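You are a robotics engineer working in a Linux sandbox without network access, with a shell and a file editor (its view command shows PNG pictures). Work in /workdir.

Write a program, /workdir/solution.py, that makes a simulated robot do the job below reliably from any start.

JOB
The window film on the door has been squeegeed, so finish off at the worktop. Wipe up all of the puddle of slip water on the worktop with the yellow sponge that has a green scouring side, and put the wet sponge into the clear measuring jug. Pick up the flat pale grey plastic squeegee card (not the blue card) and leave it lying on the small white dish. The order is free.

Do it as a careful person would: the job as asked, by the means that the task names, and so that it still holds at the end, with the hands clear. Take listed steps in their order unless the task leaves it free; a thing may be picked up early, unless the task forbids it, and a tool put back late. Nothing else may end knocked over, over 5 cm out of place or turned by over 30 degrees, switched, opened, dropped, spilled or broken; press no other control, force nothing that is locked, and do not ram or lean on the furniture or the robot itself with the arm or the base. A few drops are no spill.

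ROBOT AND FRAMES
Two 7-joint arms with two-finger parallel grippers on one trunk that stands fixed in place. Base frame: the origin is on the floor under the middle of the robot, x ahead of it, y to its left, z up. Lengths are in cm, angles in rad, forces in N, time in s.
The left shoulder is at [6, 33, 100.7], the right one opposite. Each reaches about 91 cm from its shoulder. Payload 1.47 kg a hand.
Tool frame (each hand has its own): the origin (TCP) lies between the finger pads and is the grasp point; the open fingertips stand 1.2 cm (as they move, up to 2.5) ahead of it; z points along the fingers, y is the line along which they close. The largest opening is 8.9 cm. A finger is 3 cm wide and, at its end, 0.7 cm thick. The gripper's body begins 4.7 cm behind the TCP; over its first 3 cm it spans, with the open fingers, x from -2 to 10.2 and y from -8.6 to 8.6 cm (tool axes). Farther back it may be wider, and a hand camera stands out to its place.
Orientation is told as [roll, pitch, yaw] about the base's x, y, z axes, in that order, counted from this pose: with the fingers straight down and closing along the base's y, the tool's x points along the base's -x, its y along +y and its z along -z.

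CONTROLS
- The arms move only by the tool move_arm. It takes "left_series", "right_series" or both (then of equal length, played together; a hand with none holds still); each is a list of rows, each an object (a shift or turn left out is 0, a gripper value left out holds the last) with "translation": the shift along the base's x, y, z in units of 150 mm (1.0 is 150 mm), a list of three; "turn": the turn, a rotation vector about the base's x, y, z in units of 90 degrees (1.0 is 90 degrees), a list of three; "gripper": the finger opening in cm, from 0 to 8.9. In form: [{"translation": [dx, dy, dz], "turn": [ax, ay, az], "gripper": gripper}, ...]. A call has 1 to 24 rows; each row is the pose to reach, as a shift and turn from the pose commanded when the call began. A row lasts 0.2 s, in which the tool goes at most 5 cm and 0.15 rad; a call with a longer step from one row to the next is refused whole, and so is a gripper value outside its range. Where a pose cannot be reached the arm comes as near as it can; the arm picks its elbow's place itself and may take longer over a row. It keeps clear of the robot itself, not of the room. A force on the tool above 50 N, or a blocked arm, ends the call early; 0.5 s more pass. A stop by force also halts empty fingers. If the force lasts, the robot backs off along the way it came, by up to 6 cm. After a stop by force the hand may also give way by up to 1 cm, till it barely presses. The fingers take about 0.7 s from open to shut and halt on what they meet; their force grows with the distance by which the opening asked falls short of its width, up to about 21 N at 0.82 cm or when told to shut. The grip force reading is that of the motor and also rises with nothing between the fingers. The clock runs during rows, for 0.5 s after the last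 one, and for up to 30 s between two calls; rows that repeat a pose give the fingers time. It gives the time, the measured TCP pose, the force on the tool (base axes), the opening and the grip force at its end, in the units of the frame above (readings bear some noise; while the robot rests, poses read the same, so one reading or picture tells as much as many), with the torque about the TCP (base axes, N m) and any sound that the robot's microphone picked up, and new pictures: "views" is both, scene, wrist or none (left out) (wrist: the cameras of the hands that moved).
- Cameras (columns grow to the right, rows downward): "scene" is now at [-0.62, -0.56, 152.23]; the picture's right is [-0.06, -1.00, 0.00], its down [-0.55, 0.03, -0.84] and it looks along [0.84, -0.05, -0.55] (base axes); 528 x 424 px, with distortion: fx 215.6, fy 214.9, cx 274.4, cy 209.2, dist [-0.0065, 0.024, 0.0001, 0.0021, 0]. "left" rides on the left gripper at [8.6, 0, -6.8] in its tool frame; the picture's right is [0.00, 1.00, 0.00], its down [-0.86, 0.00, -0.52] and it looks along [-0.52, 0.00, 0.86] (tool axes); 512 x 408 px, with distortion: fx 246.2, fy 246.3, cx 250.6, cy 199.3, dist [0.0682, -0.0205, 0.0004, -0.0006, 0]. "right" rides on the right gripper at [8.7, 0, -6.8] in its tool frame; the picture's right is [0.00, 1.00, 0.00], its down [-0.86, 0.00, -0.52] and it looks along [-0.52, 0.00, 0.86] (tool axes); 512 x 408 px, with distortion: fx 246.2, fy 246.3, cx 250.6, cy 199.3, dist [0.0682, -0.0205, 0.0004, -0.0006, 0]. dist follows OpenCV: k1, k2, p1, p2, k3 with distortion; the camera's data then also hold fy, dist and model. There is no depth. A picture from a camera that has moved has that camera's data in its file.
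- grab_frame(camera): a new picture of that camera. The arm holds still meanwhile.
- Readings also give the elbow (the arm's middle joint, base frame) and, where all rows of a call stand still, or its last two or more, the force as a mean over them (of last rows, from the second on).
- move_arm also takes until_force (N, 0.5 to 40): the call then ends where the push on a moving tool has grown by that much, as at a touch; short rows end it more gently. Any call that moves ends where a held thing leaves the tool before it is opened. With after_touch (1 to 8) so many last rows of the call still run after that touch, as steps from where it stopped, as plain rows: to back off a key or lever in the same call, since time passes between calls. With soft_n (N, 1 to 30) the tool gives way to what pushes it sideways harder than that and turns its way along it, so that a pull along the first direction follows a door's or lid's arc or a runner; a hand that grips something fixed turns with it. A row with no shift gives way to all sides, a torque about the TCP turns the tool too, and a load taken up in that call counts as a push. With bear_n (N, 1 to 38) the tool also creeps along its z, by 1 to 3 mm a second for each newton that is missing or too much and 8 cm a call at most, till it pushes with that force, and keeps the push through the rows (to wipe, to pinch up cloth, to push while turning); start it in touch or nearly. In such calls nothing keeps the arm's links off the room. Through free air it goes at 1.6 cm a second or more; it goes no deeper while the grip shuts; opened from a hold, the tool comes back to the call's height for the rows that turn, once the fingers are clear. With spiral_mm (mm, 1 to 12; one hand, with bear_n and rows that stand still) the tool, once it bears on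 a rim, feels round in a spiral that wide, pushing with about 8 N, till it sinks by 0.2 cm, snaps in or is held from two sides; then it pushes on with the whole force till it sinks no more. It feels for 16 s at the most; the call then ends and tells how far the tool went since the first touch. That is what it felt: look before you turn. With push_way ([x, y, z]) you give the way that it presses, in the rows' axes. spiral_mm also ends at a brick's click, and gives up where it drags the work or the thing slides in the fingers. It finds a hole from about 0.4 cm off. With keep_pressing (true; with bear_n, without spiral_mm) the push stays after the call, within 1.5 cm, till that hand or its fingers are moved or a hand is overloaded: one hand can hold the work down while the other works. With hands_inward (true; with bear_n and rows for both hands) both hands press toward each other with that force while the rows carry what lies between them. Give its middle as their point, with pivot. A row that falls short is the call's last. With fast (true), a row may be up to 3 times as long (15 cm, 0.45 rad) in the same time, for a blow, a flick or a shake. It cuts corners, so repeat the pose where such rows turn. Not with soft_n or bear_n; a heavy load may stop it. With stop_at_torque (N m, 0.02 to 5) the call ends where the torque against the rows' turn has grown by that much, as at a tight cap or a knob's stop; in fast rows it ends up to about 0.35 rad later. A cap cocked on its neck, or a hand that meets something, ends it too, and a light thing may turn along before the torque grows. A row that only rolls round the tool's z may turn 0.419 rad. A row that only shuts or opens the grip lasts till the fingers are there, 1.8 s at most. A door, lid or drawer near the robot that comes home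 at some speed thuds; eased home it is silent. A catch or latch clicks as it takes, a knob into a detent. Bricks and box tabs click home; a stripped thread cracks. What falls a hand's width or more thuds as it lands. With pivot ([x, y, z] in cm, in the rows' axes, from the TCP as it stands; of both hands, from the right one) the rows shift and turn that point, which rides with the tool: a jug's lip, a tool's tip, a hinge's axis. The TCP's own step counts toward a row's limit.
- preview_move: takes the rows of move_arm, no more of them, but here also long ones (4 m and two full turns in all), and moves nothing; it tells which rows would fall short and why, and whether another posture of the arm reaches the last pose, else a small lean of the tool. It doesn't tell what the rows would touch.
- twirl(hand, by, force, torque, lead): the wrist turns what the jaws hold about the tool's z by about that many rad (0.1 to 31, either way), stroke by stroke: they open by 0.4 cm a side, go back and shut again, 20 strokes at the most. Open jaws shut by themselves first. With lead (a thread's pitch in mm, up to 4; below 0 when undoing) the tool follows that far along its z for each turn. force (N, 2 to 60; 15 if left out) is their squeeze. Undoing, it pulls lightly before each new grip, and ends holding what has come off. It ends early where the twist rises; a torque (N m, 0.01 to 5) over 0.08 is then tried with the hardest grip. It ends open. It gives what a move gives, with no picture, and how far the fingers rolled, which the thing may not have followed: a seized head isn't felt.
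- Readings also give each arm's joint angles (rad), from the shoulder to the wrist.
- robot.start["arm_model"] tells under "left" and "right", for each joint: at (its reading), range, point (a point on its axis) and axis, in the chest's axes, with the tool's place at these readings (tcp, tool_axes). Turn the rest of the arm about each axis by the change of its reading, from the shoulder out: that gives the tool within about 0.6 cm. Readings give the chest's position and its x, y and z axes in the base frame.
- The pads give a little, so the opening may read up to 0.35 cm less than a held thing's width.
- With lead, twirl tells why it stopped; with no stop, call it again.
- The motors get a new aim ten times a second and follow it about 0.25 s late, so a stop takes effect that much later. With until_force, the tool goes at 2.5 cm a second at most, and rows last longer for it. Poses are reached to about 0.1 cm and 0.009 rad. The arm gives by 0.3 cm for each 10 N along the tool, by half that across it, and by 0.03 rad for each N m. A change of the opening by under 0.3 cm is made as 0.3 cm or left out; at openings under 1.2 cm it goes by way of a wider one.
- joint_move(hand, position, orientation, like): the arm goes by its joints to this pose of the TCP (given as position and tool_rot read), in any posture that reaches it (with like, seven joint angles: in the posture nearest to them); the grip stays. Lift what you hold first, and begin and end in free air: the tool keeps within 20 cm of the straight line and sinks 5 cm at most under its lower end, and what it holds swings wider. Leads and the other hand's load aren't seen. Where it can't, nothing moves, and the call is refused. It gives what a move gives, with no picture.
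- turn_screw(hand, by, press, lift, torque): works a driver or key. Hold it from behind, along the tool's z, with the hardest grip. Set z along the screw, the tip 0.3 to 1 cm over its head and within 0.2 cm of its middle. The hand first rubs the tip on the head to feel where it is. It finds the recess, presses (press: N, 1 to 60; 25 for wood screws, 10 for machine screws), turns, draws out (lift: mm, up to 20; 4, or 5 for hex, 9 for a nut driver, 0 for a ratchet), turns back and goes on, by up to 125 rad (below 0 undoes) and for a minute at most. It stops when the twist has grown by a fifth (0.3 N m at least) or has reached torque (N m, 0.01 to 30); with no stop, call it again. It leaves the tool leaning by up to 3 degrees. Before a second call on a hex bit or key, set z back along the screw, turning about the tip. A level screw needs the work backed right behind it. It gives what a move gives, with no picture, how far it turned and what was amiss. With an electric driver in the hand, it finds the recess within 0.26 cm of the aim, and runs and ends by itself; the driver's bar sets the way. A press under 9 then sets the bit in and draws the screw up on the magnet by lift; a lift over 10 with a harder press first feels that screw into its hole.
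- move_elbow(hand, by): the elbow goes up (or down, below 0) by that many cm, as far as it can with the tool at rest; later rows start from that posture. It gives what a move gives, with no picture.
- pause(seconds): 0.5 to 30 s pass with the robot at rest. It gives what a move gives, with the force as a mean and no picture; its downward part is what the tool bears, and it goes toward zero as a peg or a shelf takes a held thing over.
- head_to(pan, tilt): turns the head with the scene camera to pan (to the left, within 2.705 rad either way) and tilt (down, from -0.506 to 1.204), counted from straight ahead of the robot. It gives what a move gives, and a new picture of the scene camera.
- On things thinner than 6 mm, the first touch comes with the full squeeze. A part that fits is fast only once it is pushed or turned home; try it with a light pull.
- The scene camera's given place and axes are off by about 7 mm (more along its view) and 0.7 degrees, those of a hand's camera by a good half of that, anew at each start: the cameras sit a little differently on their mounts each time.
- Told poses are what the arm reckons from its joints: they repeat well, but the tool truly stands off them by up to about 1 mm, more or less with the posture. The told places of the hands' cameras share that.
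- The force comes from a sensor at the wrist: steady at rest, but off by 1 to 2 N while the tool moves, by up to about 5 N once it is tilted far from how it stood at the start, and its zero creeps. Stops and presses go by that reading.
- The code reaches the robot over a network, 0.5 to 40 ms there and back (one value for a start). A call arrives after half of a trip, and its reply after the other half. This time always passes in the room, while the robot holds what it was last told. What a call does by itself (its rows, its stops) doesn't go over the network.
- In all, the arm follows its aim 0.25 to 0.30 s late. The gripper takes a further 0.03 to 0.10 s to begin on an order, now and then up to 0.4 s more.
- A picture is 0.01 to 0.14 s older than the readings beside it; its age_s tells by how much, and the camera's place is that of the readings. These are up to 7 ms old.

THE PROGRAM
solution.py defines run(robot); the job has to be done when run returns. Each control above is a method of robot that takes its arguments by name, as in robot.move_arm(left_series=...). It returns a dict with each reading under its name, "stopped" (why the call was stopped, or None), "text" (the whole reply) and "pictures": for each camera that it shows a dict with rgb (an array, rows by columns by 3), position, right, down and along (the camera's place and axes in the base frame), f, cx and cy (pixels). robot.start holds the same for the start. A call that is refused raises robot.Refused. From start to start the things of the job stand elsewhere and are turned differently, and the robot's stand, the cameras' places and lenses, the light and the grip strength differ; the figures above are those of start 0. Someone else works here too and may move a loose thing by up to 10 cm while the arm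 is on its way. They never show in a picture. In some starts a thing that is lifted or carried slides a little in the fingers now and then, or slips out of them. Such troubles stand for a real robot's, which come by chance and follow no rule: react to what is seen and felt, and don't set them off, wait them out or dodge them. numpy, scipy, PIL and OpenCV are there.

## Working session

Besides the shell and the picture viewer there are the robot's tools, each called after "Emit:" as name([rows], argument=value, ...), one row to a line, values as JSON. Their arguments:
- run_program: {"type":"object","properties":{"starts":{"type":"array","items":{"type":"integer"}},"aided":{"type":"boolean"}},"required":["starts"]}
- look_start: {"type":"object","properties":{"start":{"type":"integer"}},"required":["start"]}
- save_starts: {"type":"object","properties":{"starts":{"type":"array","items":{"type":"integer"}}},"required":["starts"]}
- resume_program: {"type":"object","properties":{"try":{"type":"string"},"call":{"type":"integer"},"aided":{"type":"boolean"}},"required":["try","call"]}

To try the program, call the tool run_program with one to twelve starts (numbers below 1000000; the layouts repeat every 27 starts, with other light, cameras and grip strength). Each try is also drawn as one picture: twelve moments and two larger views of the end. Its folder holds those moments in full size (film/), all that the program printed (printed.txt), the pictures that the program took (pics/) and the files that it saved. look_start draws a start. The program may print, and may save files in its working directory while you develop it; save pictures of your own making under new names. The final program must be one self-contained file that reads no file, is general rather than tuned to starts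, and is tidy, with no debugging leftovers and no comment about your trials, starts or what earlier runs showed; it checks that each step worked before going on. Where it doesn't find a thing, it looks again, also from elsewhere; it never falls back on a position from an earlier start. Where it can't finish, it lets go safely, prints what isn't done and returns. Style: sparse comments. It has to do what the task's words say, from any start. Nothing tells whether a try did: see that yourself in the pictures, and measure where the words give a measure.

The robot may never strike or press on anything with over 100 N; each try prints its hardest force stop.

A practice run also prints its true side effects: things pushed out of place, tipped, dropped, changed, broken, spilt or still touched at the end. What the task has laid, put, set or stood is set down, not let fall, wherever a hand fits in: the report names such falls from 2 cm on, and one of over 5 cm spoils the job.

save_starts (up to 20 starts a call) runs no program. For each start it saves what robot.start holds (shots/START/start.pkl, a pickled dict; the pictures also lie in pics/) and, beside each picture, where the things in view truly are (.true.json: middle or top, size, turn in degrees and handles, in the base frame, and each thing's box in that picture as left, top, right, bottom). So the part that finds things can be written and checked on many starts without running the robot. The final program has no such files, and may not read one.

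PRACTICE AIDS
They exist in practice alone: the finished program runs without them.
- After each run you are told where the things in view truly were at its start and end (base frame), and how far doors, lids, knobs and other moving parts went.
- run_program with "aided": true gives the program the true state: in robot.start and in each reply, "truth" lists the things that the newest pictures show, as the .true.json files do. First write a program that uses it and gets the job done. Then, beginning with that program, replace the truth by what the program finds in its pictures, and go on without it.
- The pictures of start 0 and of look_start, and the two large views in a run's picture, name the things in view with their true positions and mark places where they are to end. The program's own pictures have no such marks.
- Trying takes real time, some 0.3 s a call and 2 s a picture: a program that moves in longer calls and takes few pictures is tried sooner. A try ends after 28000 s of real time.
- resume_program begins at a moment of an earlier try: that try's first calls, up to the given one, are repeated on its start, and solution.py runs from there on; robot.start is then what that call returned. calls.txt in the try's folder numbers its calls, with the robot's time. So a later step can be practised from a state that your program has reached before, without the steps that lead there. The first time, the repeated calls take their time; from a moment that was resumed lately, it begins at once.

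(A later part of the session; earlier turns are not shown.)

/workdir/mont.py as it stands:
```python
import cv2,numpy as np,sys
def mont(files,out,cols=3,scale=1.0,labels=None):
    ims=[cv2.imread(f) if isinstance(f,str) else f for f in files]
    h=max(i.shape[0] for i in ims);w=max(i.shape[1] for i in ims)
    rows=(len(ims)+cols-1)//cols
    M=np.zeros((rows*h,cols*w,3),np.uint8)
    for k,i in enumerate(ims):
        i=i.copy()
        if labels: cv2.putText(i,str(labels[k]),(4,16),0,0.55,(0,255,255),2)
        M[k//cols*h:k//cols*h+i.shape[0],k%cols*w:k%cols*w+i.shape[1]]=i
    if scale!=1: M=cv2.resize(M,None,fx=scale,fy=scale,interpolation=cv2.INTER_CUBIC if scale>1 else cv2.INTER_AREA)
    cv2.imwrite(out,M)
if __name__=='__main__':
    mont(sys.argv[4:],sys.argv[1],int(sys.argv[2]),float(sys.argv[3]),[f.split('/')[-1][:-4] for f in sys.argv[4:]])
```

```bash
cd /workdir && cat src/p5_job.py; cat debug_tail.py mk.py rep.sh lg.sh data.py dev.py
```

```text
class Job:
    BENCH = Patch((42, -72), (98, 66), 0.3)
    REACH = Patch((42, -36), (96, 64), 0.25)

    def __init__(self, robot):
        self.robot = robot
        self.room = Room()
        self.things = self.room.things
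        self.left, self.right = Arm(robot, "left", self.room), Arm(robot, "right", self.room)
        self.views = []
        self.water = []
        self.wiped = []
        self.sponge_in_hand = None

    # Finding things

    def survey(self):
        latest = []
        for arm in (self.left, self.right):
            arm.swing_to(arm.station())
            latest.append(arm.look())
            self.views += [latest[-1], arm.view(self.robot.start["pictures"][arm.hand])]
        self.room.find_edge(latest)
        for name, view in zip(("sponge", "jug", "card", "dish"), np.repeat(latest, 2)):
            self.sight(name, view)

    def sight(self, name, view, near=False, visible=0.85):
        """Tells whether the view shows the thing, and notes where."""
        patch = self.BENCH if name in ("card", "dish") else self.REACH
        thing = FINDERS[name](view, Patch.around(self.things[name].xy, 20, 0.25) if near else patch, visible)
        if thing.score > 0.55:
            self.room.note(name, thing)
        return thing.score > 0.55

    def locate(self, name, arm):
        """Looks at the thing from above: first where it was last seen, then all along the worktop."""
        side = np.sign(arm.chain.shoulder[1])
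        spots = [self.things[name].xy] if name in self.things else []
        spots += [(x, side * y) for x, y in ((66, 25), (62, 0), (66, 48), (82, 25), (66, -15))]
        for number, xy in enumerate(spots):
            for pose in islice(arm.look_poses(xy, 38, (0.0, 0.6, -0.6)), 0, 1 if number else 5, 2):
                arm.travel(pose)
                view = arm.look()
                if self.sight(name, view):
                    return view
        raise Trouble(f"the {name} is not to be seen")

    def approach(self, name, arm, choose, hover, visible=0.7):
        """Hovers over the pose that `choose` gives for a thing, until a last look shows that it has not moved."""
        for _ in range(5):
            before = self.things[name]
            pose = choose()
            if pose is None:
                return None
            arm.travel(raised(pose, hover))
            if not self.sight(name, arm.look(), near=True, visible=visible):
                self.locate(name, arm)
                continue
            if apart(before.xy, self.things[name].xy) < 1.2:
                final = choose()
                if final is not None and np.linalg.norm(turn_between(pose[1], final[1])) < 0.15 and apart(pose[0], final[0]) < 2.5:
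                    arm.straight((np.r_[final[0][:2], arm.pose[0][2]], final[1]))
                    return final
        raise Trouble(f"could not line up with the {name}")

    def pick_up(self, name, arm):
        """Moves a thing from the room's map into the hand, as spheres in the tool frame."""
        thing = self.things[name]
        inner = box(np.maximum(np.array(thing.size) - 1.0, 0)) + thing.size[2] / 2 * UP if name == "sponge" else box((9, 6.2, 0)) + thing.size[2] * UP
        points = at(thing.xy) + inner @ turned(thing.yaw * UP).T
        arm.load = balls((points - arm.pose[0]) @ arm.pose[1], 0.5)
        self.room.carried.add(name)

    # The card

    def card_grasp(self):
        arm, card = self.right, self.things["card"]
        gap = self.room.gauge(["card"])
        rib = at(card.xy, card.size[2]) + RIB_OFFSET * heading(card.yaw + np.pi / 2)
        towards = bearing(rib - arm.chain.shoulder)
        for lean in (0.0, 0.1, 0.2, 0.3):
            choices = [posture(yaw, lean, towards) for yaw in (card.yaw, card.yaw + np.pi)]
            poses = [(rib - fingertip(3.4) * axes[:, 2], axes) for axes in choices]
            for pose in sorted(poses, key=lambda pose: abs(arm.twist(pose)[0])):
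                if arm.clearance([pose, raised(pose, 4.5)], gap, hand_shape(3.4), 0.5) > 0:
                    return pose
        raise Trouble("the card cannot be reached")

    def take_card(self):
        arm = self.right
        grasp = self.approach("card", arm, self.card_grasp, 4.5)
        arm.straight(raised(grasp, 3.0), step=0.4, grip=3.4)
        arm.straight(raised(grasp, 1.2), step=0.5, touch=4)
        if not arm.straight(raised(grasp, -0.8), step=0.1, touch=2):
            raise Trouble("the fingers did not touch the card")
        arm.grip(0)
        if not 0.4 < arm.opening < 1.5:
            raise Trouble("the fingers missed the card's rib")
        self.pick_up("card", arm)
        arm.straight(raised(arm.pose, 3.0), step=0.6)

    def dish_pose(self):
        """The pose in which the held card lies on the dish."""
        arm, dish = self.right, self.things["dish"]
        gap = self.room.gauge(["dish"])
        middle = arm.load[:, :3].mean(axis=0)
        yaw, tip = split_posture(self.card_axes)
        towards = bearing(at(dish.xy) - arm.chain.shoulder)
        for lean, turn in product((0.0, 0.1, 0.2, 0.3, 0.4), (0.0, 0.6, -0.6, 1.4, -1.4)):
            axes = turned(lean * heading(towards - np.pi / 2)) @ turned(turn * UP) @ self.card_axes
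            pose = at(dish.xy, DISH_HEIGHT + CARD_SIZE[2]) - axes @ middle, axes
            if abs(arm.twist(pose)[0]) < 2.4 and arm.clearance([pose, raised(pose, 2.5 + 5 * lean)], gap, arm.spheres(), 0.5) > 0:
                self.dish_lean = lean
                return pose
        raise Trouble("the dish cannot be reached")

    def lay_card(self):
        arm = self.right
        pose = self.approach("dish", arm, self.dish_pose, 2.5, visible=0.25)
        if not arm.straight(raised(pose, -1.5), step=0.12, touch=2):
            raise Trouble("the dish was not felt under the card")
        arm.grip(2.5)
        self.put_down("card", arm)
        arm.straight(raised(arm.pose, 4.0), step=1.0)
        arm.grip(OPEN)

    def put_down(self, name, arm):
        middle = placed(arm.load, arm.pose)[:, :3].mean(axis=0)
        self.things[name] = replace(self.things[name], xy=middle[:2])
        arm.load = None
        self.room.carried.discard(name)

    def card_is_on_dish(self):
        view = self.locate("card", self.right)
        if not self.sight("dish", view, near="dish" in self.things):
            card = self.things["card"]
            rest = view.without(balls(at(card.xy, card.size[2]) + box((9, 6.2, 0)) @ turned(card.yaw * UP).T, 0.7))
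            if "dish" not in self.things or not self.sight("dish", rest, near=True, visible=0.3):
                self.locate("dish", self.right)
        card = self.things["card"]
        return card.size[2] > 1 and apart(card.xy, self.things["dish"].xy) < 2.0

    def card_step(self):
        arm = self.right
        if arm.load is None:
            if self.card_is_on_dish():
                return True
            self.take_card()
            self.card_axes = arm.pose[1]
        self.lay_card()
        return False

    # The sponge

    def wiping_grasp(self, sponge=None, least=1.5, gap=None):
        """A grasp by the near end with the hand lying back, so that the sponge can go into the jug end first."""
        arm, sponge = self.left, sponge or self.things["sponge"]
        outward = bearing(at(sponge.xy) - arm.chain.shoulder)
        swing = wrap(sponge.yaw - outward, np.pi)
        yaw = outward + swing
        length, _, height = sponge.size
        pose = at(sponge.xy, 1.7 + height / 2) - (length / 2 - 1.5) * heading(yaw), posture(yaw + np.pi, WIPING_LEAN, yaw)
        gap = gap or self.room.gauge(["sponge"])
        return pose if abs(swing) < 0.45 and arm.clearance([pose, raised(pose, 5)], gap, hand_shape(OPEN), least) > 0 else None

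    def fetching_grasp(self):
        """Any grasp across the sponge's middle, as upright as reach and room allow."""
        arm, sponge = self.left, self.things["sponge"]
        gap = self.room.gauge(["sponge"])
        closed, wide = hand_shape(sponge.size[1] - 1.2), hand_shape(OPEN)
        ways = product((0.0, np.pi), (0, 0.3, -0.3, 0.6, -0.6, 0.85, -0.85), (0, 0.15, -0.15, 0.3, -0.3), (0, 0.3, -0.3))
        poses = []
        for flip, pitch, roll, skew in ways:
            yaw = sponge.yaw + flip + skew
            axes = turned(roll * heading(yaw)) @ posture(yaw + np.pi, pitch, yaw)
            lowest = min((spheres[:, :3] @ axes[2] - spheres[:, 3]).min() for spheres in (closed, wide))
            pose = at(sponge.xy - 1.5 * axes[:2, 2], max(0.5 - lowest, sponge.size[2] - 1.5)), axes
            poses.append((abs(pitch) + 3 * abs(roll) + 3 * abs(skew) + 0.2 * abs(arm.twist(pose)[0]), pose))
        poses.sort(key=lambda entry: entry[0])
        for least, (_, pose) in product((2.0, 0.7), poses):
            if abs(arm.twist(pose)[0]) < 2.6 and arm.clearance([pose, raised(pose, 4.5)], gap, wide, least) > 0:
                return pose
        raise Trouble("the sponge cannot be reached")

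    def close_on_sponge(self, grasp):
        arm, width = self.left, self.things["sponge"].size[1]
        if arm.straight(grasp, step=0.6, touch=4):
            raise Trouble("the fingers met something on their way down")
        arm.grip(0.77 * width)
        if arm.squeeze < 1.5:
            raise Trouble("the fingers missed the sponge")
        self.pick_up("sponge", arm)
        self.sponge_axes = arm.pose[1]
        arm.straight(raised(arm.pose, 2.0), step=0.7)

    def staging_pose(self):
        """The pose that sets the held sponge down on a free spot where it can be taken for wiping."""
        arm, sponge = self.left, self.things["sponge"]
        gap = self.room.gauge()
        middle = arm.load[:, :3].mean(axis=0)
        lying = split_posture(self.sponge_axes)[0]
        spots = Patch((50, -14), (72, 46), 3.0).xy.reshape(-1, 2)
        spots = [xy for xy in spots if self.room.inland(xy) > 7.5
                 and all(np.linalg.norm(wet - xy, axis=1).min() > 6 for wet in self.water)]
        for least in (3.0, 1.8):
            for xy in sorted(spots, key=lambda xy: apart(xy, sponge.xy)):
                for swing in (0.0, 0.3, -0.3):
                    yaw = bearing(at(xy) - arm.chain.shoulder) + swing
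                    if self.wiping_grasp(Thing(xy, yaw, sponge.size), least, gap) is None:
                        continue
                    turn = wrap(yaw - bearing(self.sponge_axes[:, 1]) - np.pi / 2, np.pi)
                    for turn in (turn, turn - np.sign(turn) * np.pi):
                        axes = turned(turn * UP) @ self.sponge_axes
                        pose = at(xy, sponge.size[2] / 2) - axes @ middle, axes
                        if abs(arm.twist(pose)[0]) < 2.6 and arm.clearance([raised(pose, 1), raised(pose, 6)], gap, arm.spheres(OPEN), least) > 0:
                            return pose
        raise Trouble("no free spot for the sponge")

    def take_sponge(self):
        arm = self.left
        for _ in range(3):
            self.locate("sponge", arm)
            grasp = self.approach("sponge", arm, self.wiping_grasp, 5.0)
            if grasp is not None:
                return self.close_on_sponge(grasp)
            self.close_on_sponge(self.approach("sponge", arm, self.fetching_grasp, 4.5))
            pose = self.staging_pose()
            arm.travel(raised(pose, 2.0))
            arm.straight(raised(pose, -0.2), step=0.2, touch=2.5)
            arm.grip(OPEN)
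            self.put_down("sponge", arm)
            arm.straight(raised(arm.pose, 5.0))
        raise Trouble("the sponge could not be brought into place")

    # The puddle

    def water_in(self, views, patch):
        shapes = np.vstack([self.room.shape(name) for name in self.things if name not in self.room.carried])
        return find_water([view.without(balls(shapes, 0.8)) for view in views], patch, self.room.bare(patch))

    def find_puddle(self):
        self.water = [wet for wet in self.water_in(self.views, self.REACH)[:1] if len(wet) * self.REACH.step ** 2 > 15]
        if not self.water:
            raise Trouble("the puddle is not to be seen")

    def strokes(self, wet):
        """Poses that take the sponge to and fro over a wet patch, from the side with the most room."""
        arm, (length, width, height) = self.left, self.things["sponge"].size
        gap = self.room.gauge()
        middle, spheres = arm.load[:, :3].mean(axis=0), arm.spheres()
        centre = at(wet.mean(axis=0), height / 2)
        choices = []
        for swing in (0.0, 0.2, -0.2, 0.4, -0.4, 0.6, -0.6):
            yaw = bearing(centre - arm.chain.shoulder) + swing
            frame = turned(yaw * UP)
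            local = (wet - centre[:2]) @ frame[:2, :2]
            near, far = min(local[:, 0].min() + length / 4, -1.5), max(local[:, 0].max() - length / 4, 1.5)
            right, left = min(local[:, 1].min() + 0.5, -2.5), max(local[:, 1].max() - 0.5, 2.5)
            corners = [(near, left), (near, right), (0, right), (0, left), (far, left), (far, right), (0, right), (0, left)]
            axes = posture(yaw + np.pi, WIPING_LEAN, yaw)
            poses = [(centre + frame @ [*corner, 0] - axes @ middle, axes) for corner in corners]
            free = arm.clearance([raised(pose, 0.5) for pose in poses], gap, spheres, 0.0)
            choices.append((min(free, 2.5) - 0.2 * abs(swing), poses))
            if free > 2.5:
                break
        free, poses = max(choices, key=lambda choice: choice[0])
        if free == -np.inf:
            raise Trouble("no room to wipe")
        return poses

    def wipe(self, wet):
        arm = self.left
        poses = self.strokes(wet)
        arm.travel(raised(poses[0], 2.0))
        arm.straight(raised(poses[0], -0.35), step=0.15, touch=4)
        sink = np.clip(arm.pose[0][2] - poses[0][0][2] - 0.2, -0.45, 0.3)
        corners = [raised(pose, sink) for pose in poses * 3]
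        arm.follow([pose for a, b in zip([arm.pose] + corners, corners) for pose in arm.blend(a, b, 1.0)])
        arm.straight(raised(arm.pose, 2.5), step=0.7)

    def step_aside(self, xy):
        """Takes the sponge out of the way so that both cameras see a place."""
        arm = self.left
        gap = self.room.gauge()
        middle = arm.load[:, :3].mean(axis=0)
        for distance, swing in product((16, 13, 20), (-0.6, -1.0, -0.2, -1.5, 0.3, 0.8, -2.0, 1.4)):
            spot = at(xy, 4.5) - distance * heading(bearing(at(xy) - arm.chain.shoulder) + swing)
            yaw = bearing(spot - arm.chain.shoulder)
            axes = posture(yaw + np.pi, WIPING_LEAN, yaw)
            pose = spot - axes @ middle, axes
            if self.room.inland(spot) > 5 and arm.clearance([pose], gap, arm.spheres(), 3.0) > 0:
                return arm.travel(pose)
        raise Trouble("no room to step aside")

    def water_left(self, xy):
        self.step_aside(xy)
        hand = placed(self.left.spheres(), self.left.pose)
        views = [self.left.look(), self.right.look().without(hand)]
        self.right.travel(next(self.right.look_poses(xy + [10, -16], 30), self.right.station()))
        views.append(self.right.look().without(hand))
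        self.right.retire()
        return [wet for wet in self.water_in(views, Patch.around(xy, 16, 0.2)) if apart(wet.mean(axis=0), xy) < 11]

    def puddle_step(self):
        if not self.water:
            self.find_puddle()
        if self.left.load is None:
            self.locate("jug", self.left)
            self.take_sponge()
        if not self.wiped:
            self.wiped = [self.water[0].mean(axis=0)]
        for wet in self.water:
            self.wipe(wet)
        self.water = self.water_left(self.wiped[0])
        return not self.water

    # The jug

    def jug_pose(self):
        """The lowest pose at which the hand can let the sponge go, end first, inside the jug."""
        arm, jug = self.left, self.things["jug"]
        gap = self.room.gauge()
        middle = arm.load[:, :3].mean(axis=0)
        spheres = arm.spheres(self.things["sponge"].size[1] + 0.4)
        for least, lean, swing in product((0.35, 0.0), (0.5, 0.6, 0.7, 0.8), (-0.55, 0.55, -1.0, 1.0, -1.5, 1.5)):
            yaw = bearing(at(jug.xy) - arm.chain.shoulder) + swing
            axes = posture(yaw, lean, yaw)
            hover = at(jug.xy, JUG_HEIGHT + 7.0) - axes @ middle, axes
            depths = np.arange(0, 16, 0.25)
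            free = np.minimum.accumulate(gap(np.array([placed(spheres, raised(hover, -depth)) for depth in depths])))
            depth = depths[free > least].max(initial=0)
            if depth > 8 and arm.clearance([hover, raised(hover, -depth)], gap, spheres, least) > 0:
                self.depth = depth
                return hover
        raise Trouble("the jug cannot be reached")

    def drop_in_jug(self):
        arm = self.left
        hover = self.approach("jug", arm, self.jug_pose, 0.0, visible=0.45)
        if arm.straight(raised(hover, -self.depth), step=0.5, touch=2.5):
            if hover[0][2] - arm.pose[0][2] < 7:
                raise Trouble("the sponge caught on the jug")
            arm.straight(raised(arm.pose, 0.7))
        arm.grip(self.things["sponge"].size[1] + 0.4)
        self.put_down("sponge", arm)
        self.room.carried.add("sponge")
        arm.straight(hover)
        arm.grip(OPEN)

    def sponge_is_in_jug(self):
        view = self.locate("jug", self.left)
        jug = self.things["jug"]
        patch = Patch.around(jug.xy, JUG_FOOT, 0.2)
        inside = np.linalg.norm(patch.xy - jug.xy, axis=-1) < JUG_FOOT
        return is_sponge(view.plan(patch, 5.0))[inside].mean() > 0.15

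    def jug_step(self):
        if self.left.load is None:
            if self.sponge_is_in_jug():
                return True
            self.take_sponge()
        self.drop_in_jug()
        return False

    # The whole job

    def recover(self, arm):
        """Backs away upward after a mishap; an empty hand opens."""
        if arm.load is None:
            self.room.carried.clear()
            if arm.pose[0][2] < TOP + 5:
                arm.grip(min(arm.opening + 1.5, OPEN))
        if arm.pose[0][2] < TOP + 20:
            arm.straight(raised(arm.pose, 4.0 if arm.load is None else 2.0))
        if arm.load is None:
            arm.grip(OPEN)

    def persist(self, step, arm):
        for _ in range(9):
            try:
                if step():
                    return True
            except (Trouble, self.robot.Refused) as trouble:
                print("trouble:", trouble)
                try:
                    self.recover(arm)
                except (Trouble, self.robot.Refused):
                    pass
        return False

    def finish(self):
        self.survey()
        self.find_puddle()
        undone = []
        if not self.persist(self.card_step, self.right):
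            undone.append("the card is not on the dish")
        self.right.retire()
        if not self.persist(self.puddle_step, self.left):
            undone.append("the puddle is not all wiped up")
        if not self.persist(self.jug_step, self.left):
            undone.append("the sponge is not in the jug")
        self.left.retire()
        print("Not done: " + "; ".join(undone) if undone else "Done.")


def run(robot):
    Job(robot).finish()


# ---- development only ----
import functools, time as _time, traceback
_log = open("dbg.txt", "w")
_state = {"truth": {}, "clock": 0, "calls": 0}
def _say(*a):
    print(f"[{_state['calls']:3d} {_state['clock']:6.1f}]", *a, file=_log, flush=True)
def _short(v):
    if isinstance(v, Thing): return f"Thing({np.round(v.xy,1)}, {np.degrees(v.yaw):.0f}, h{v.size[2]:.1f}, s{v.score:.2f})"
    if isinstance(v, tuple) and len(v) == 2 and getattr(v[1], "shape", None) == (3, 3):
        y, t = split_posture(v[1]); return f"{np.round(v[0],1)} yaw{np.degrees(y):.0f} lean{np.degrees(np.linalg.norm(t)):.0f}>{np.degrees(bearing(t))+90:.0f}"
    if isinstance(v, list) and v and isinstance(v[0], np.ndarray): return str([(len(w), np.round(w.mean(0), 1).tolist()) for w in v])
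    if isinstance(v, list): return f"list{len(v)}"
    if isinstance(v, (str, bool, int, float, np.bool_)) or v is None: return str(v)
    return type(v).__name__
def _wrap(owner, name):
    f = owner[name] if isinstance(owner, dict) else getattr(owner, name)
    @functools.wraps(f)
    def g(*a, **k):
        t = _time.process_time()
        try:
            r = f(*a, **k)
        except Exception as e:
            _say(name, *[_short(x) for x in a[1:]], "RAISED", repr(e)[:200]); raise
        if not (name == "wiping_grasp" and len(a) > 1):
            _say(name, *[_short(x) for x in a[1:] if not isinstance(x, (View, Patch, Arm))], "->", _short(r), f"({_time.process_time()-t:.1f}s)")
        return r
    if isinstance(owner, dict): owner[name] = g
    else: setattr(owner, name, g)
for _n in list(FINDERS): _wrap(FINDERS, _n)
for _n in "card_grasp dish_pose wiping_grasp fetching_grasp staging_pose water_in jug_pose card_is_on_dish sponge_is_in_jug take_card lay_card take_sponge wipe drop_in_jug recover".split():
    if hasattr(Job, _n): _wrap(Job, _n)
_wrap(Arm, "plan")
class _Robot:
    def __init__(self, robot): self._r = robot
    def __getattr__(self, name):
        f = getattr(self._r, name)
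        if name in ("start", "Refused"): return f
        def g(**k):
            _state["calls"] += 1
            r = f(**k)
            _state["clock"] = r.get("clock", _state["clock"])
            h = k.get("hand") or ("left" if "left_series" in k else "right" if "right_series" in k else None)
            if h:
                extra = [l for l in r["text"].split("\n") if any(w in l for w in ("heard", "reach", "short"))]
                _say("   ", name, h, len(k.get(h + "_series", [])), r[h + "_position"], "F", r[h + "_contact_force"], "o", r[h + "_opening"], r[h + "_grasp_force"], "q", np.round(r[h + "_joint angles"], 1).tolist(), (r["stopped"] or "")[:75], *[e[:120] for e in extra])
            else:
                _say("   ", name, k.get("camera"), *[f"{t['name']}{t['centre']}" for t in r.get("truth", []) if t["name"] in ("sponge", "measuring jug", "plastic card", "key dish")])
            return r
        return g
_run = run
def run(robot):
    try:
        _run(_Robot(robot))
    except Exception:
        _say(traceback.format_exc()); print("CRASH", traceback.format_exc()[-300:])
import sys, dev
s=dev.build()
if 'final' not in sys.argv: s+=open('/workdir/debug_tail.py').read()
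open('/workdir/solution.py','w').write(s); compile(s,'solution.py','exec'); print(len(dev.build().split('\n')),'lines')
#!/bin/bash
# usage: rep.sh NNN  -> brief report of a batch
for d in runs/$1_start*; do
  echo "== $d: $(tail -1 $d/printed.txt | cut -c1-100) | $(tail -1 $d/dbg.txt | cut -c1-12) fetch=$(grep -c 'staging_pose' $d/dbg.txt) wipes=$(grep -c '] wipe ' $d/dbg.txt) elbow=$(grep -c move_elbow $d/dbg.txt) maxJ3=$(grep -o 'q \[.*\]' $d/dbg.txt | awk -F', ' '{v=$3<0?-$3:$3; if(v>m)m=v}END{print m}')"
  grep -E "RAISED|heard|Traceback|Error" $d/dbg.txt | awk '{k=$1 $2; if(k!=p)print; p=k}' | sed -E 's/ q \[[^]]*\]//' | cut -c1-${2:-190} | head -${3:-6}
done
#!/bin/bash
# lg.sh run from to : compact log between call numbers
awk -v a=$2 -v b=$3 '{n=substr($0,2,3)+0; if(n>=a&&n<=b)print}' runs/$1/dbg.txt | sed -E 's/ q \[[^]]*\]//; s/\([0-9.]+s\)$//; s/measuring //; s/plastic //; s/key //; s/ +/ /g; s/stopped in row/row/; s/\((left|right) hand\)//; s/the force on the tool changed.*/touch/; s/^\[ ?([0-9]+) [0-9.]+\]/\1/; s/move_arm //; s/grab_frame/pic/' | grep -v -E "${4:- plan \[}" | cut -c1-170
import glob, json, os, numpy as np, geo
def dirs():
    d=sorted(glob.glob('/workdir/runs/01[012]_start*'), key=lambda s:int(s.split('start')[1]))
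    return d
TAGS=['s_left','s_right','s_scene','scene','left','right','puddle','card','dish','jug','sponge']
def get(d):
    fs=sorted(glob.glob(d+'/pics/*.png'))
    pics={t:geo.load(f[:-4]) for t,f in zip(TAGS,fs)}
    th={}
    for tag,c,tr in json.load(open(d+'/log.json')):
        for t in tr: th[t['name']]=t
    return pics,th
camR=np.array([[0,1,0],[-0.857,0,-0.515],[-0.515,0,0.857]])
def views(d,View):
    p,th=get(d); V={t:View(c) for t,c in p.items()}
    for h,ts in (('left',('s_left','left','jug','sponge')),('right',('s_right','right','puddle','card','dish'))):
        v=V[h]; Rt=v.axes.T@camR
        e=v.mount_error(v.origin-Rt@np.array([8.6,0,-6.8]),Rt)
        for t in ts: V[t].origin=V[t].origin+e@V[t].axes
    j=th['measuring jug']; a=np.radians(j['yaw'])
    j['axis']=np.array(j['centre'][:2])-1.35*np.array([np.cos(a),np.sin(a)])
    return V,th,p
import glob
def build(parts=None):
    return ''.join(open(f).read() for f in sorted(glob.glob('/workdir/src/p*.py')) if parts is None or int(f.split('/p')[-1][0]) in parts)
```

```bash
cd /workdir && ./lg.sh 014_start55 15 50 | head -70; ls runs/014_start55/pics | head -50
```

```text
15 right 10 [61.2, -42.88, 98.72] F [0.3, 0.0, -0.1] o 0.82 27.8 
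16 pic right sponge[73.9, 13.2, 92.6] jug[67.3, 34.2, 98.2] card[61.3, -42.1, 96.2] dish[61.4, -42.0, 92.2]
16 dish 0.25 -> Thing([ 45.5 -45.6], 0, h2.3, s0.59) 
16 dish_pose -> [ 45.2 -46.6 96.2] yaw164 lean0>74 
17 right 10 [45.19, -46.6, 98.74] F [0.3, -0.2, 0.1] o 0.82 28.0 
18 pic right sponge[73.9, 13.2, 92.6] jug[67.3, 34.2, 98.2] card[45.3, -45.9, 96.2] dish[61.4, -42.0, 92.2]
18 dish 0.25 -> Thing([ 31.4 -48.9], 0, h2.3, s0.59) 
18 dish_pose -> [ 31.1 -49.9 96.2] yaw164 lean0>74 
19 right 9 [31.06, -49.91, 98.68] F [0.3, 0.2, -0.1] o 0.82 28.0 
20 pic right sponge[73.9, 13.2, 92.6] jug[67.3, 34.2, 98.2] card[31.2, -49.2, 96.1] dish[61.4, -42.0, 92.2]
20 dish 0.25 -> Thing([ 3.4 -76.9], 0, h2.3, s0.00) 
21 right 14 [10.56, -35.88, 118.51] F [-0.2, 0.0, -0.1] o 0.82 27.6 
22 pic right sponge[73.9, 13.2, 92.6] jug[67.3, 34.2, 98.2] card[12.1, -36.0, 116.3] dish[61.4, -42.0, 92.2]
22 dish 0.85 -> Thing([ 42.2 -27.9], 0, h2.3, s0.24) 
23 right 7 [6.82, -49.91, 118.5] F [0.1, 0.0, -0.2] o 0.82 28.1 
24 move_elbow right 0 [6.86, -49.96, 118.49] F [-0.1, -0.1, -0.2] o 0.82 27.7 
25 pic right sponge[73.9, 13.2, 92.6] jug[67.3, 34.2, 98.2] card[8.2, -49.2, 116.3] dish[61.4, -42.0, 92.2]
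25 dish 0.85 -> Thing([ 34. -80.], 0, h2.3, s0.00) 
26 right 13 [21.61, -26.5, 118.49] F [-0.5, -0.4, -0.3] o 0.82 27.6 
27 move_elbow right 0 [21.62, -26.54, 118.49] F [-0.2, -0.3, -0.1] o 0.82 28.1 right hand out of reach, approached as far as the arm can: row 1
28 pic right sponge[73.9, 13.2, 92.6] jug[67.3, 34.2, 98.2] card[22.8, -27.5, 116.4] dish[61.4, -42.0, 92.2]
28 dish 0.85 -> Thing([ 61.8 -42.2], 0, h2.3, s0.52) 
29 right 18 [41.72, -28.2, 118.55] F [-0.3, -0.1, -0.1] o 0.82 28.0 
30 move_elbow right 0 [41.68, -28.29, 118.53] F [0.0, -0.4, -0.1] o 0.82 28.5 
31 pic right sponge[73.9, 13.2, 92.6] jug[67.3, 34.2, 98.2] card[42.9, -27.4, 116.3] dish[61.4, -42.0, 92.2]
31 dish 0.85 -> Thing([ 61.5 -41.9], 0, h2.3, s0.99) 
31 dish_pose -> [ 61.2 -42.8 96.2] yaw164 lean0>74 
32 right 14 [61.23, -42.89, 98.69] F [-0.2, -0.1, -0.2] o 0.82 27.7 
33 pic right sponge[73.9, 13.2, 92.6] jug[67.3, 34.2, 98.2] card[61.3, -42.1, 96.1] dish[61.4, -42.0, 92.2]
33 dish 0.25 -> Thing([ 45.7 -45.7], 0, h2.3, s0.60) 
33 dish_pose -> [ 45.4 -46.6 96.2] yaw164 lean0>74 
34 right 10 [45.36, -46.63, 98.71] F [0.3, -0.3, 0.0] o 0.82 27.9 
35 pic right sponge[73.9, 13.2, 92.6] jug[67.3, 34.2, 98.2] card[45.4, -45.9, 96.2] dish[61.4, -42.0, 92.2]
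35 dish 0.25 -> Thing([ 31.5 -49. ], 0, h2.3, s0.58) 
35 lay_card RAISED Trouble('could not line up with the dish')
36 right 3 [45.37, -46.66, 100.78] F [0.2, 0.0, -0.3] o 0.82 27.9 
36 recover -> None 
36 dish_pose -> [ 31.2 -50. 96.2] yaw164 lean0>74 
37 right 7 [31.15, -50.0, 98.75] F [0.1, -0.1, 0.2] o 0.82 28.0 
38 pic right sponge[73.9, 13.2, 92.6] jug[67.3, 34.2, 98.2] card[31.2, -49.3, 96.2] dish[61.4, -42.0, 92.2]
38 dish 0.25 -> Thing([ 3.5 -77. ], 0, h2.3, s0.00) 
39 right 14 [10.67, -35.95, 118.53] F [-0.3, -0.3, -0.2] o 0.82 27.9 
40 pic right sponge[73.9, 13.2, 92.6] jug[67.3, 34.2, 98.2] card[12.2, -36.1, 116.4] dish[61.4, -42.0, 92.2]
40 dish 0.85 -> Thing([ 42.2 -28. ], 0, h2.3, s0.24) 
41 right 7 [6.96, -50.07, 118.54] F [-0.2, -0.2, 0.0] o 0.82 28.1 
42 move_elbow right 0 [7.01, -49.96, 118.54] F [0.0, -0.2, -0.1] o 0.82 27.7 
43 pic right sponge[73.9, 13.2, 92.6] jug[67.3, 34.2, 98.2] card[8.3, -49.2, 116.4] dish[61.4, -42.0, 92.2]
43 dish 0.85 -> Thing([ 34. -80.], 0, h2.3, s0.00) 
44 right 13 [21.75, -26.61, 118.53] F [-0.4, -0.5, -0.2] o 0.82 27.3 
45 move_elbow right 0 [21.72, -26.62, 118.5] F [-0.3, -0.1, -0.1] o 0.82 27.7 right hand out of reach, approached as far as the arm can: row 1
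46 pic right sponge[73.9, 13.2, 92.6] jug[67.3, 34.2, 98.2] card[22.9, -27.5, 116.4] dish[61.4, -42.0, 92.2]
46 dish 0.85 -> Thing([ 61.8 -42.1], 0, h2.3, s0.53) 
47 right 18 [41.75, -28.22, 118.49] F [0.1, -0.3, -0.3] o 0.82 27.5 
48 move_elbow right 0 [41.73, -28.33, 118.54] F [0.0, -0.6, -0.1] o 0.82 27.6 
49 pic right sponge[73.9, 13.2, 92.6] jug[67.3, 34.2, 98.2] card[43.0, -27.4, 116.4] dish[61.4, -42.0, 92.2]
49 dish 0.85 -> Thing([ 61.5 -42. ], 0, h2.3, s0.99) 
49 dish_pose -> [ 61.2 -42.9 96.2] yaw164 lean0>74 
50 right 14 [61.24, -42.97, 98.71] F [0.1, -0.5, -0.1] o 0.82 27.8 
000_left.json
000_left.png
000_right.json
000_right.png
000_scene.json
000_scene.png
002_left.json
002_left.png
005_right.json
005_right.png
007_right.json
007_right.png
010_right.json
010_right.png
020_right.json
020_right.png
022_right.json
022_right.png
025_right.json
025_right.png
027_right.json
027_right.png
031_right.json
031_right.png
035_right.json
035_right.png
039_right.json
039_right.png
042_right.json
042_right.png
044_right.json
044_right.png
048_right.json
048_right.png
050_right.json
050_right.png
054_right.json
054_right.png
058_right.json
058_right.png
062_right.json
062_right.png
065_right.json
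065_right.png
067_right.json
067_right.png
070_right.json
070_right.png
072_right.json
072_right.png
```

```bash
cd /workdir && ./lg.sh 014_start60 44 75 | head -70; ls runs/014_start60/pics | head -50
```

```text
44 left 5 [69.31, 3.52, 96.74] F [-0.1, -0.4, -0.3] o 4.65 4.4 
44 wipe ndarray -> None 
45 left 7 [59.7, 13.47, 97.12] F [0.3, -0.6, -0.1] o 4.65 4.3 
46 pic left sponge[62.9, 12.3, 94.8] jug[81.3, 46.7, 98.2] card[68.4, -23.4, 93.7] dish[68.5, -23.0, 92.2]
47 pic right sponge[62.9, 12.3, 94.8] jug[81.3, 46.7, 98.2] card[68.4, -23.4, 93.7] dish[68.5, -23.0, 92.2]
48 right 14 [71.83, -19.43, 110.54] F [0.2, 0.3, 0.0] o 8.88 0.0 
49 pic right sponge[62.9, 12.3, 94.8] jug[81.3, 46.7, 98.2] card[68.4, -23.4, 93.7] dish[68.5, -23.0, 92.2]
50 right 14 [50.01, -28.54, 129.01] F [0.3, 0.3, -0.1] o 8.88 0.0 
50 water_in list3 -> list0 
50 jug_pose -> [ 79.8 48.8 115.4] yaw-20 lean40>-20 
51 left 23 [75.73, 35.97, 115.0] F [-0.1, -0.7, -0.1] o 4.65 4.4 
52 left 10 [79.84, 48.74, 115.29] F [-0.2, -0.4, -0.2] o 4.65 4.7 
53 pic left sponge[82.0, 48.0, 111.9] jug[81.3, 46.7, 98.2] card[68.4, -23.4, 93.7] dish[68.5, -23.0, 92.2]
53 jug 0.45 -> Thing([89.9 58.9], 215, h14.5, s0.36) 
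54 left 23 [58.48, 43.5, 118.34] F [-0.1, -0.5, 0.0] o 4.59 4.3 
55 left 2 [57.5, 43.32, 118.46] F [-0.2, -0.4, -0.3] o 4.59 3.9 
56 move_elbow left 0 [57.52, 43.32, 118.45] F [-0.2, -0.6, -0.2] o 4.59 4.2 
57 pic left sponge[60.0, 43.9, 115.2] jug[81.3, 46.7, 98.2] card[68.4, -23.4, 93.7] dish[68.5, -23.0, 92.2]
57 jug 0.85 -> Thing([81.7 48. ], 260, h14.5, s0.50) 
58 left 7 [64.41, 30.45, 118.43] F [0.3, -0.6, -0.6] o 4.59 4.0 
59 pic left sponge[66.1, 32.4, 115.2] jug[81.3, 46.7, 98.2] card[68.4, -23.4, 93.7] dish[68.5, -23.0, 92.2]
59 jug 0.85 -> Thing([81.3 48. ], 260, h14.5, s0.49) 
60 left 17 [58.97, 57.69, 118.48] F [-0.2, -0.5, -0.2] o 4.59 3.9 
61 pic left sponge[61.3, 56.7, 115.2] jug[81.3, 46.7, 98.2] card[68.4, -23.4, 93.7] dish[68.5, -23.0, 92.2]
61 jug 0.85 -> Thing([81.3 48.1], 190, h14.5, s0.47) 
62 left 15 [41.73, 28.2, 118.41] F [0.1, -0.2, -0.2] o 4.59 4.0 
63 move_elbow left 0 [41.73, 28.22, 118.39] F [-0.2, -0.1, -0.3] o 4.59 4.4 
64 pic left sponge[44.2, 27.9, 115.2] jug[81.3, 46.7, 98.2] card[68.4, -23.4, 93.7] dish[68.5, -23.0, 92.2]
64 jug 0.85 -> Thing([43.4 48.2], 310, h14.5, s0.27) 
65 left 8 [40.88, 12.39, 118.47] F [0.0, -0.3, -0.3] o 4.59 4.5 
66 move_elbow left 0 [40.89, 12.41, 118.47] F [-0.1, -0.7, -0.4] o 4.59 4.2 
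67 pic left sponge[43.1, 11.2, 115.2] jug[81.3, 46.7, 98.2] card[68.4, -23.4, 93.7] dish[68.5, -23.0, 92.2]
67 jug 0.85 -> Thing([43.4 30.1], 305, h14.5, s0.20) 
68 left 13 [42.21, 42.08, 118.49] F [0.0, -0.5, -0.3] o 4.59 4.2 
69 pic left sponge[44.7, 42.7, 115.3] jug[81.3, 46.7, 98.2] card[68.4, -23.4, 93.7] dish[68.5, -23.0, 92.2]
69 jug 0.85 -> Thing([43.7 59.1], 310, h14.5, s0.22) 
70 left 10 [57.69, 27.5, 118.45] F [-0.1, -0.3, 0.0] o 4.65 4.7 
71 pic left sponge[60.2, 27.3, 115.2] jug[81.3, 46.7, 98.2] card[68.4, -23.4, 93.7] dish[68.5, -23.0, 92.2]
71 jug 0.85 -> Thing([81.7 48. ], 260, h14.5, s0.39) 
72 left 13 [46.85, 0.24, 118.44] F [-0.1, -0.3, -0.3] o 4.65 4.5 
73 pic left sponge[48.8, -1.3, 115.2] jug[81.3, 46.7, 98.2] card[68.4, -23.4, 93.7] dish[68.5, -23.0, 92.2]
73 jug 0.85 -> Thing([ 46.5 -23.8], 60, h14.5, s0.29) 
73 drop_in_jug RAISED Trouble('the jug is not to be seen')
73 recover -> None 
73 jug_pose -> [ 79.8 48.8 115.4] yaw-20 lean40>-20 
74 left 23 [70.7, 35.44, 116.61] F [-0.3, -0.4, -0.2] o 4.65 4.8 
75 left 10 [79.82, 48.8, 115.39] F [-0.1, -0.5, 0.0] o 4.65 4.1 
000_left.json
000_left.png
000_right.json
000_right.png
000_scene.json
000_scene.png
002_left.json
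002_left.png
005_right.json
005_right.png
007_right.json
007_right.png
010_right.json
010_right.png
020_right.json
020_right.png
029_right.json
029_right.png
033_left.json
033_left.png
035_left.json
035_left.png
038_left.json
038_left.png
063_left.json
063_left.png
064_right.json
064_right.png
066_right.json
066_right.png
072_left.json
072_left.png
077_left.json
077_left.png
079_left.json
079_left.png
082_left.json
082_left.png
085_left.json
085_left.png
089_left.json
089_left.png
091_left.json
091_left.png
093_left.json
093_left.png
096_left.json
096_left.png
100_left.json
100_left.png
```

```bash
cd /workdir && python3 mont.py view/a.png 3 1.0 runs/014_start55/pics/020_right.png runs/014_start55/pics/022_right.png runs/014_start55/pics/039_right.png runs/014_start60/pics/072_left.png runs/014_start60/pics/077_left.png runs/014_start60/pics/033_left.png
```

```text
(no output)
```

View /workdir/view/a.png

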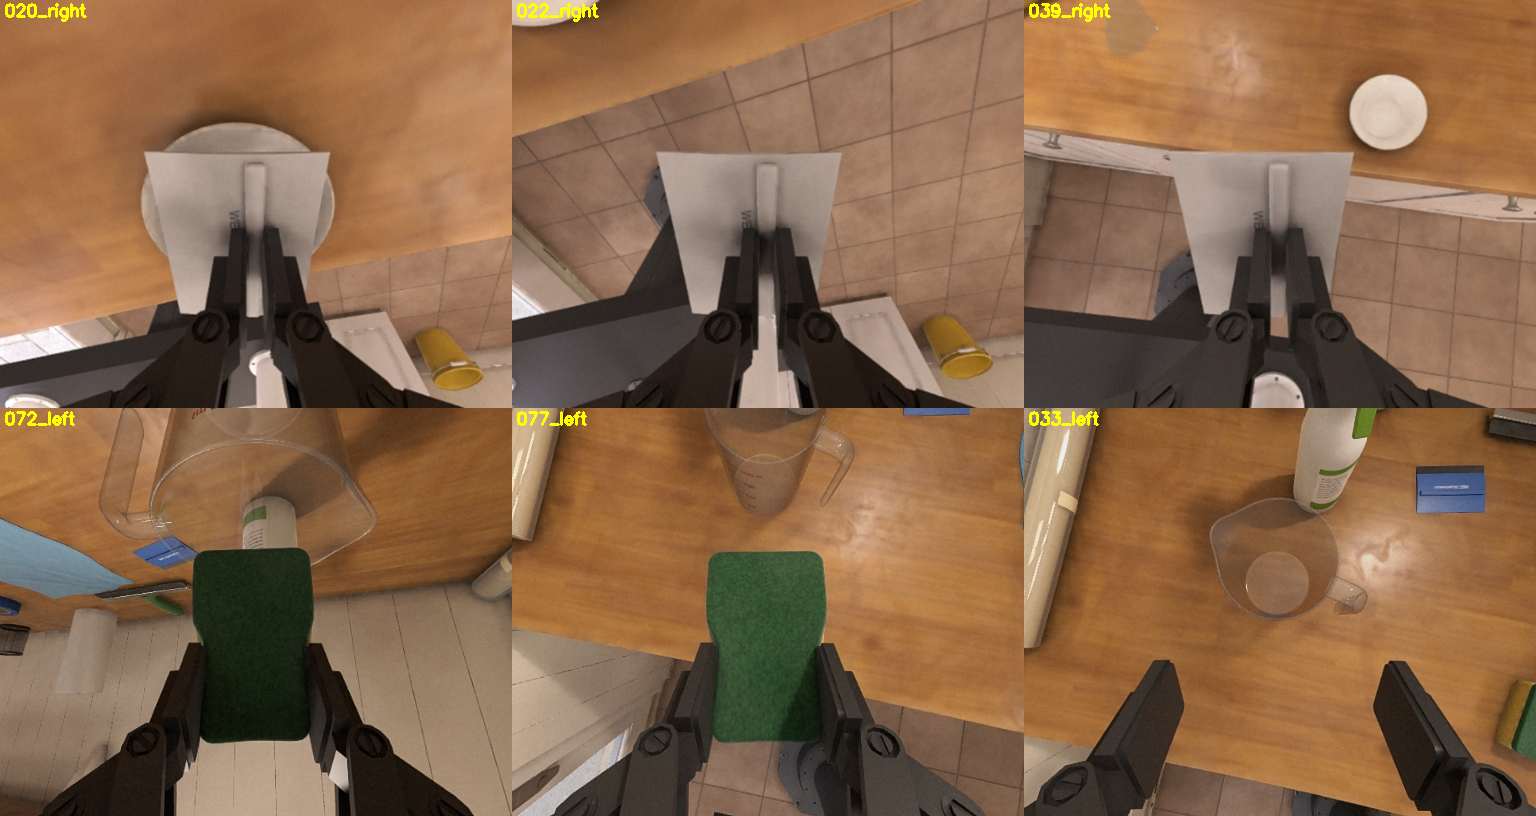

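```bash
cd /workdir && for s in 54 58 59; do echo == $s; n=$(grep -n "left the tool" runs/014_start$s/dbg.txt | head -1 | cut -d: -f1); sed -n "$((n-7)),$((n+8))p" runs/014_start$s/dbg.txt | sed -E 's/ q \[[^]]*\]//' | grep -v " plan " | cut -c1-200; done; ls runs/014_start58
```

```text
== 54
[ 42   77.0]     move_arm right 14 [46.61, -39.04, 118.56] F [-0.3, -1.0, -0.6] o 0.8 27.1 
[ 43   78.0]     move_elbow right 0 [46.64, -39.03, 118.53] F [-0.7, -1.2, -0.8] o 0.8 26.4 
[ 44   78.0]     grab_frame right sponge[77.9, 16.7, 92.6] measuring jug[72.5, 47.3, 98.2] plastic card[47.9, -39.9, 116.3] key dish[70.9, -42.8, 92.2]
[ 44   78.0] dish 0.85 -> Thing([ 71.  -42.7], 0, h2.3, s0.99) (0.1s)
[ 44   78.0] dish_pose -> [ 70.2 -42.1  96.2] yaw-129 lean0>90 (0.0s)
[ 45   81.5]     move_arm right 14 [70.18, -42.07, 98.72] F [-0.1, -0.4, -0.2] o 0.0 21.9 stopped in row 14 (right hand): the held thing left the tool; the commanded
[ 45   81.5] lay_card RAISED Trouble('stopped in row 14 (right hand): the held thing left the tool; the commanded pose is now the measured one')
[ 46   82.9]     move_arm right 4 [70.21, -42.12, 102.69] F [-0.2, -0.2, -0.3] o 0.0 21.7 
[ 47   84.7]     move_arm right 3 [70.21, -42.13, 102.69] F [0.1, -0.2, -0.2] o 8.88 0.1 
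[ 47   84.7] recover -> None (0.0s)
[ 48   88.1]     move_arm right 14 [44.96, -33.24, 118.52] F [-0.3, -0.9, -0.4] o 8.88 0.1 
[ 49   88.1]     grab_frame right sponge[77.9, 16.7, 92.6] measuring jug[72.5, 47.3, 98.2] plastic card[71.2, -42.9, 93.7] key dish[70.9, -42.8, 92.2]
[ 49   88.1] card 0.85 -> Thing([ 71.2 -42.8], 53, h2.7, s0.70) (1.4s)
== 58
[ 11   20.9]     move_arm right 5 [56.37, -18.29, 94.96] F [0.1, -0.2, 0.0] o 3.4 0.1 
[ 12   24.3]     move_arm right 22 [56.38, -18.29, 93.8] F [-0.1, -0.4, 0.2] o 3.4 0.1 stopped in row 15 (right hand): the force on the tool changed by as much as
[ 13   25.9]     move_arm right 3 [56.42, -18.27, 93.88] F [0.6, 0.1, 2.4] o 0.81 25.4 
[ 14   27.8]     move_arm right 7 [56.37, -18.3, 96.82] F [0.1, -0.5, -0.1] o 0.81 25.6 
[ 14   27.8] take_card -> None (0.7s)
[ 14   27.8] dish_pose -> [ 71.5 -44.   96.2] yaw126 lean0>90 (0.0s)
[ 15   29.5]     move_arm right 14 [61.93, -27.68, 98.51] F [-0.1, 0.0, 0.1] o 0.0 20.6 stopped in row 5 (right hand): the held thing left the tool; the commanded 
[ 15   29.5] lay_card RAISED Trouble('stopped in row 5 (right hand): the held thing left the tool; the commanded pose is now the measured one')
[ 16   30.8]     move_arm right 4 [61.93, -27.69, 102.53] F [0.3, -0.2, -0.2] o 0.0 19.8 
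[ 17   32.6]     move_arm right 3 [61.93, -27.7, 102.53] F [0.2, -0.2, -0.1] o 8.88 0.0 
[ 17   32.6] recover -> None (0.0s)
[ 18   35.8]     move_arm right 13 [48.11, -20.36, 118.49] F [-0.1, -0.3, 0.2] o 8.88 0.1 
[ 19   35.8]     grab_frame right sponge[68.4, 15.8, 92.6] measuring jug[71.6, 46.1, 98.2] plastic card[61.5, -24.4, 91.3] key dish[72.0, -43.4, 92.2]
[ 19   35.8] card 0.85 -> Thing([ 61.5 -24.4], 122, h0.3, s0.94) (1.4s)
== 59
[ 11   20.8]     move_arm right 5 [58.68, -37.22, 94.99] F [-0.4, -0.4, 0.0] o 3.36 0.0 
[ 12   24.4]     move_arm right 22 [58.69, -37.23, 93.78] F [0.0, -0.3, 0.9] o 3.36 0.1 stopped in row 15 (right hand): the force on the tool changed by as much as
[ 13   25.9]     move_arm right 3 [58.69, -37.23, 93.9] F [-0.8, -0.3, 2.9] o 0.79 27.8 
[ 14   27.9]     move_arm right 7 [58.62, -37.23, 96.77] F [-0.4, -0.1, -0.3] o 0.79 27.9 
[ 14   27.9] take_card -> None (0.8s)
[ 14   27.9] dish_pose -> [ 70.1 -54.6  96.2] yaw-120 lean0>-30 (0.0s)
[ 15   31.0]     move_arm right 11 [70.05, -54.6, 98.69] F [-0.1, -0.1, 0.2] o 0.0 22.7 stopped in row 11 (right hand): the held thing left the tool; the commanded
[ 15   31.0] lay_card RAISED Trouble('stopped in row 11 (right hand): the held thing left the tool; the commanded pose is now the measured one')
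[ 16   32.1]     move_arm right 4 [69.97, -54.58, 101.28] F [0.1, -0.4, -0.1] o 0.0 22.6  right hand out of reach, approached as far as the arm can: row 3 (row 3: the arm is stretched; short by 1.4 cm
[ 16   32.1] recover Arm RAISED Trouble('the arm fell short')
[ 17   35.9]     move_arm right 15 [48.43, -36.05, 118.55] F [0.1, -0.3, -0.3] o 0.0 22.9 
[ 18   35.9]     grab_frame right sponge[55.6, 9.8, 92.6] measuring jug[59.6, 33.3, 98.2] plastic card[69.9, -54.5, 93.7] key dish[69.3, -54.0, 92.2]
[ 18   35.9] card 0.85 -> Thing([ 69.7 -54.5], 237, h2.7, s0.77) (1.4s)
[ 18   35.9] dish 0.85 -> Thing([ 69.1 -54.1], 0, h2.3, s0.78) (0.0s)
calls.txt
dbg.txt
film
film.png
pics
printed.txt
solution.py
```

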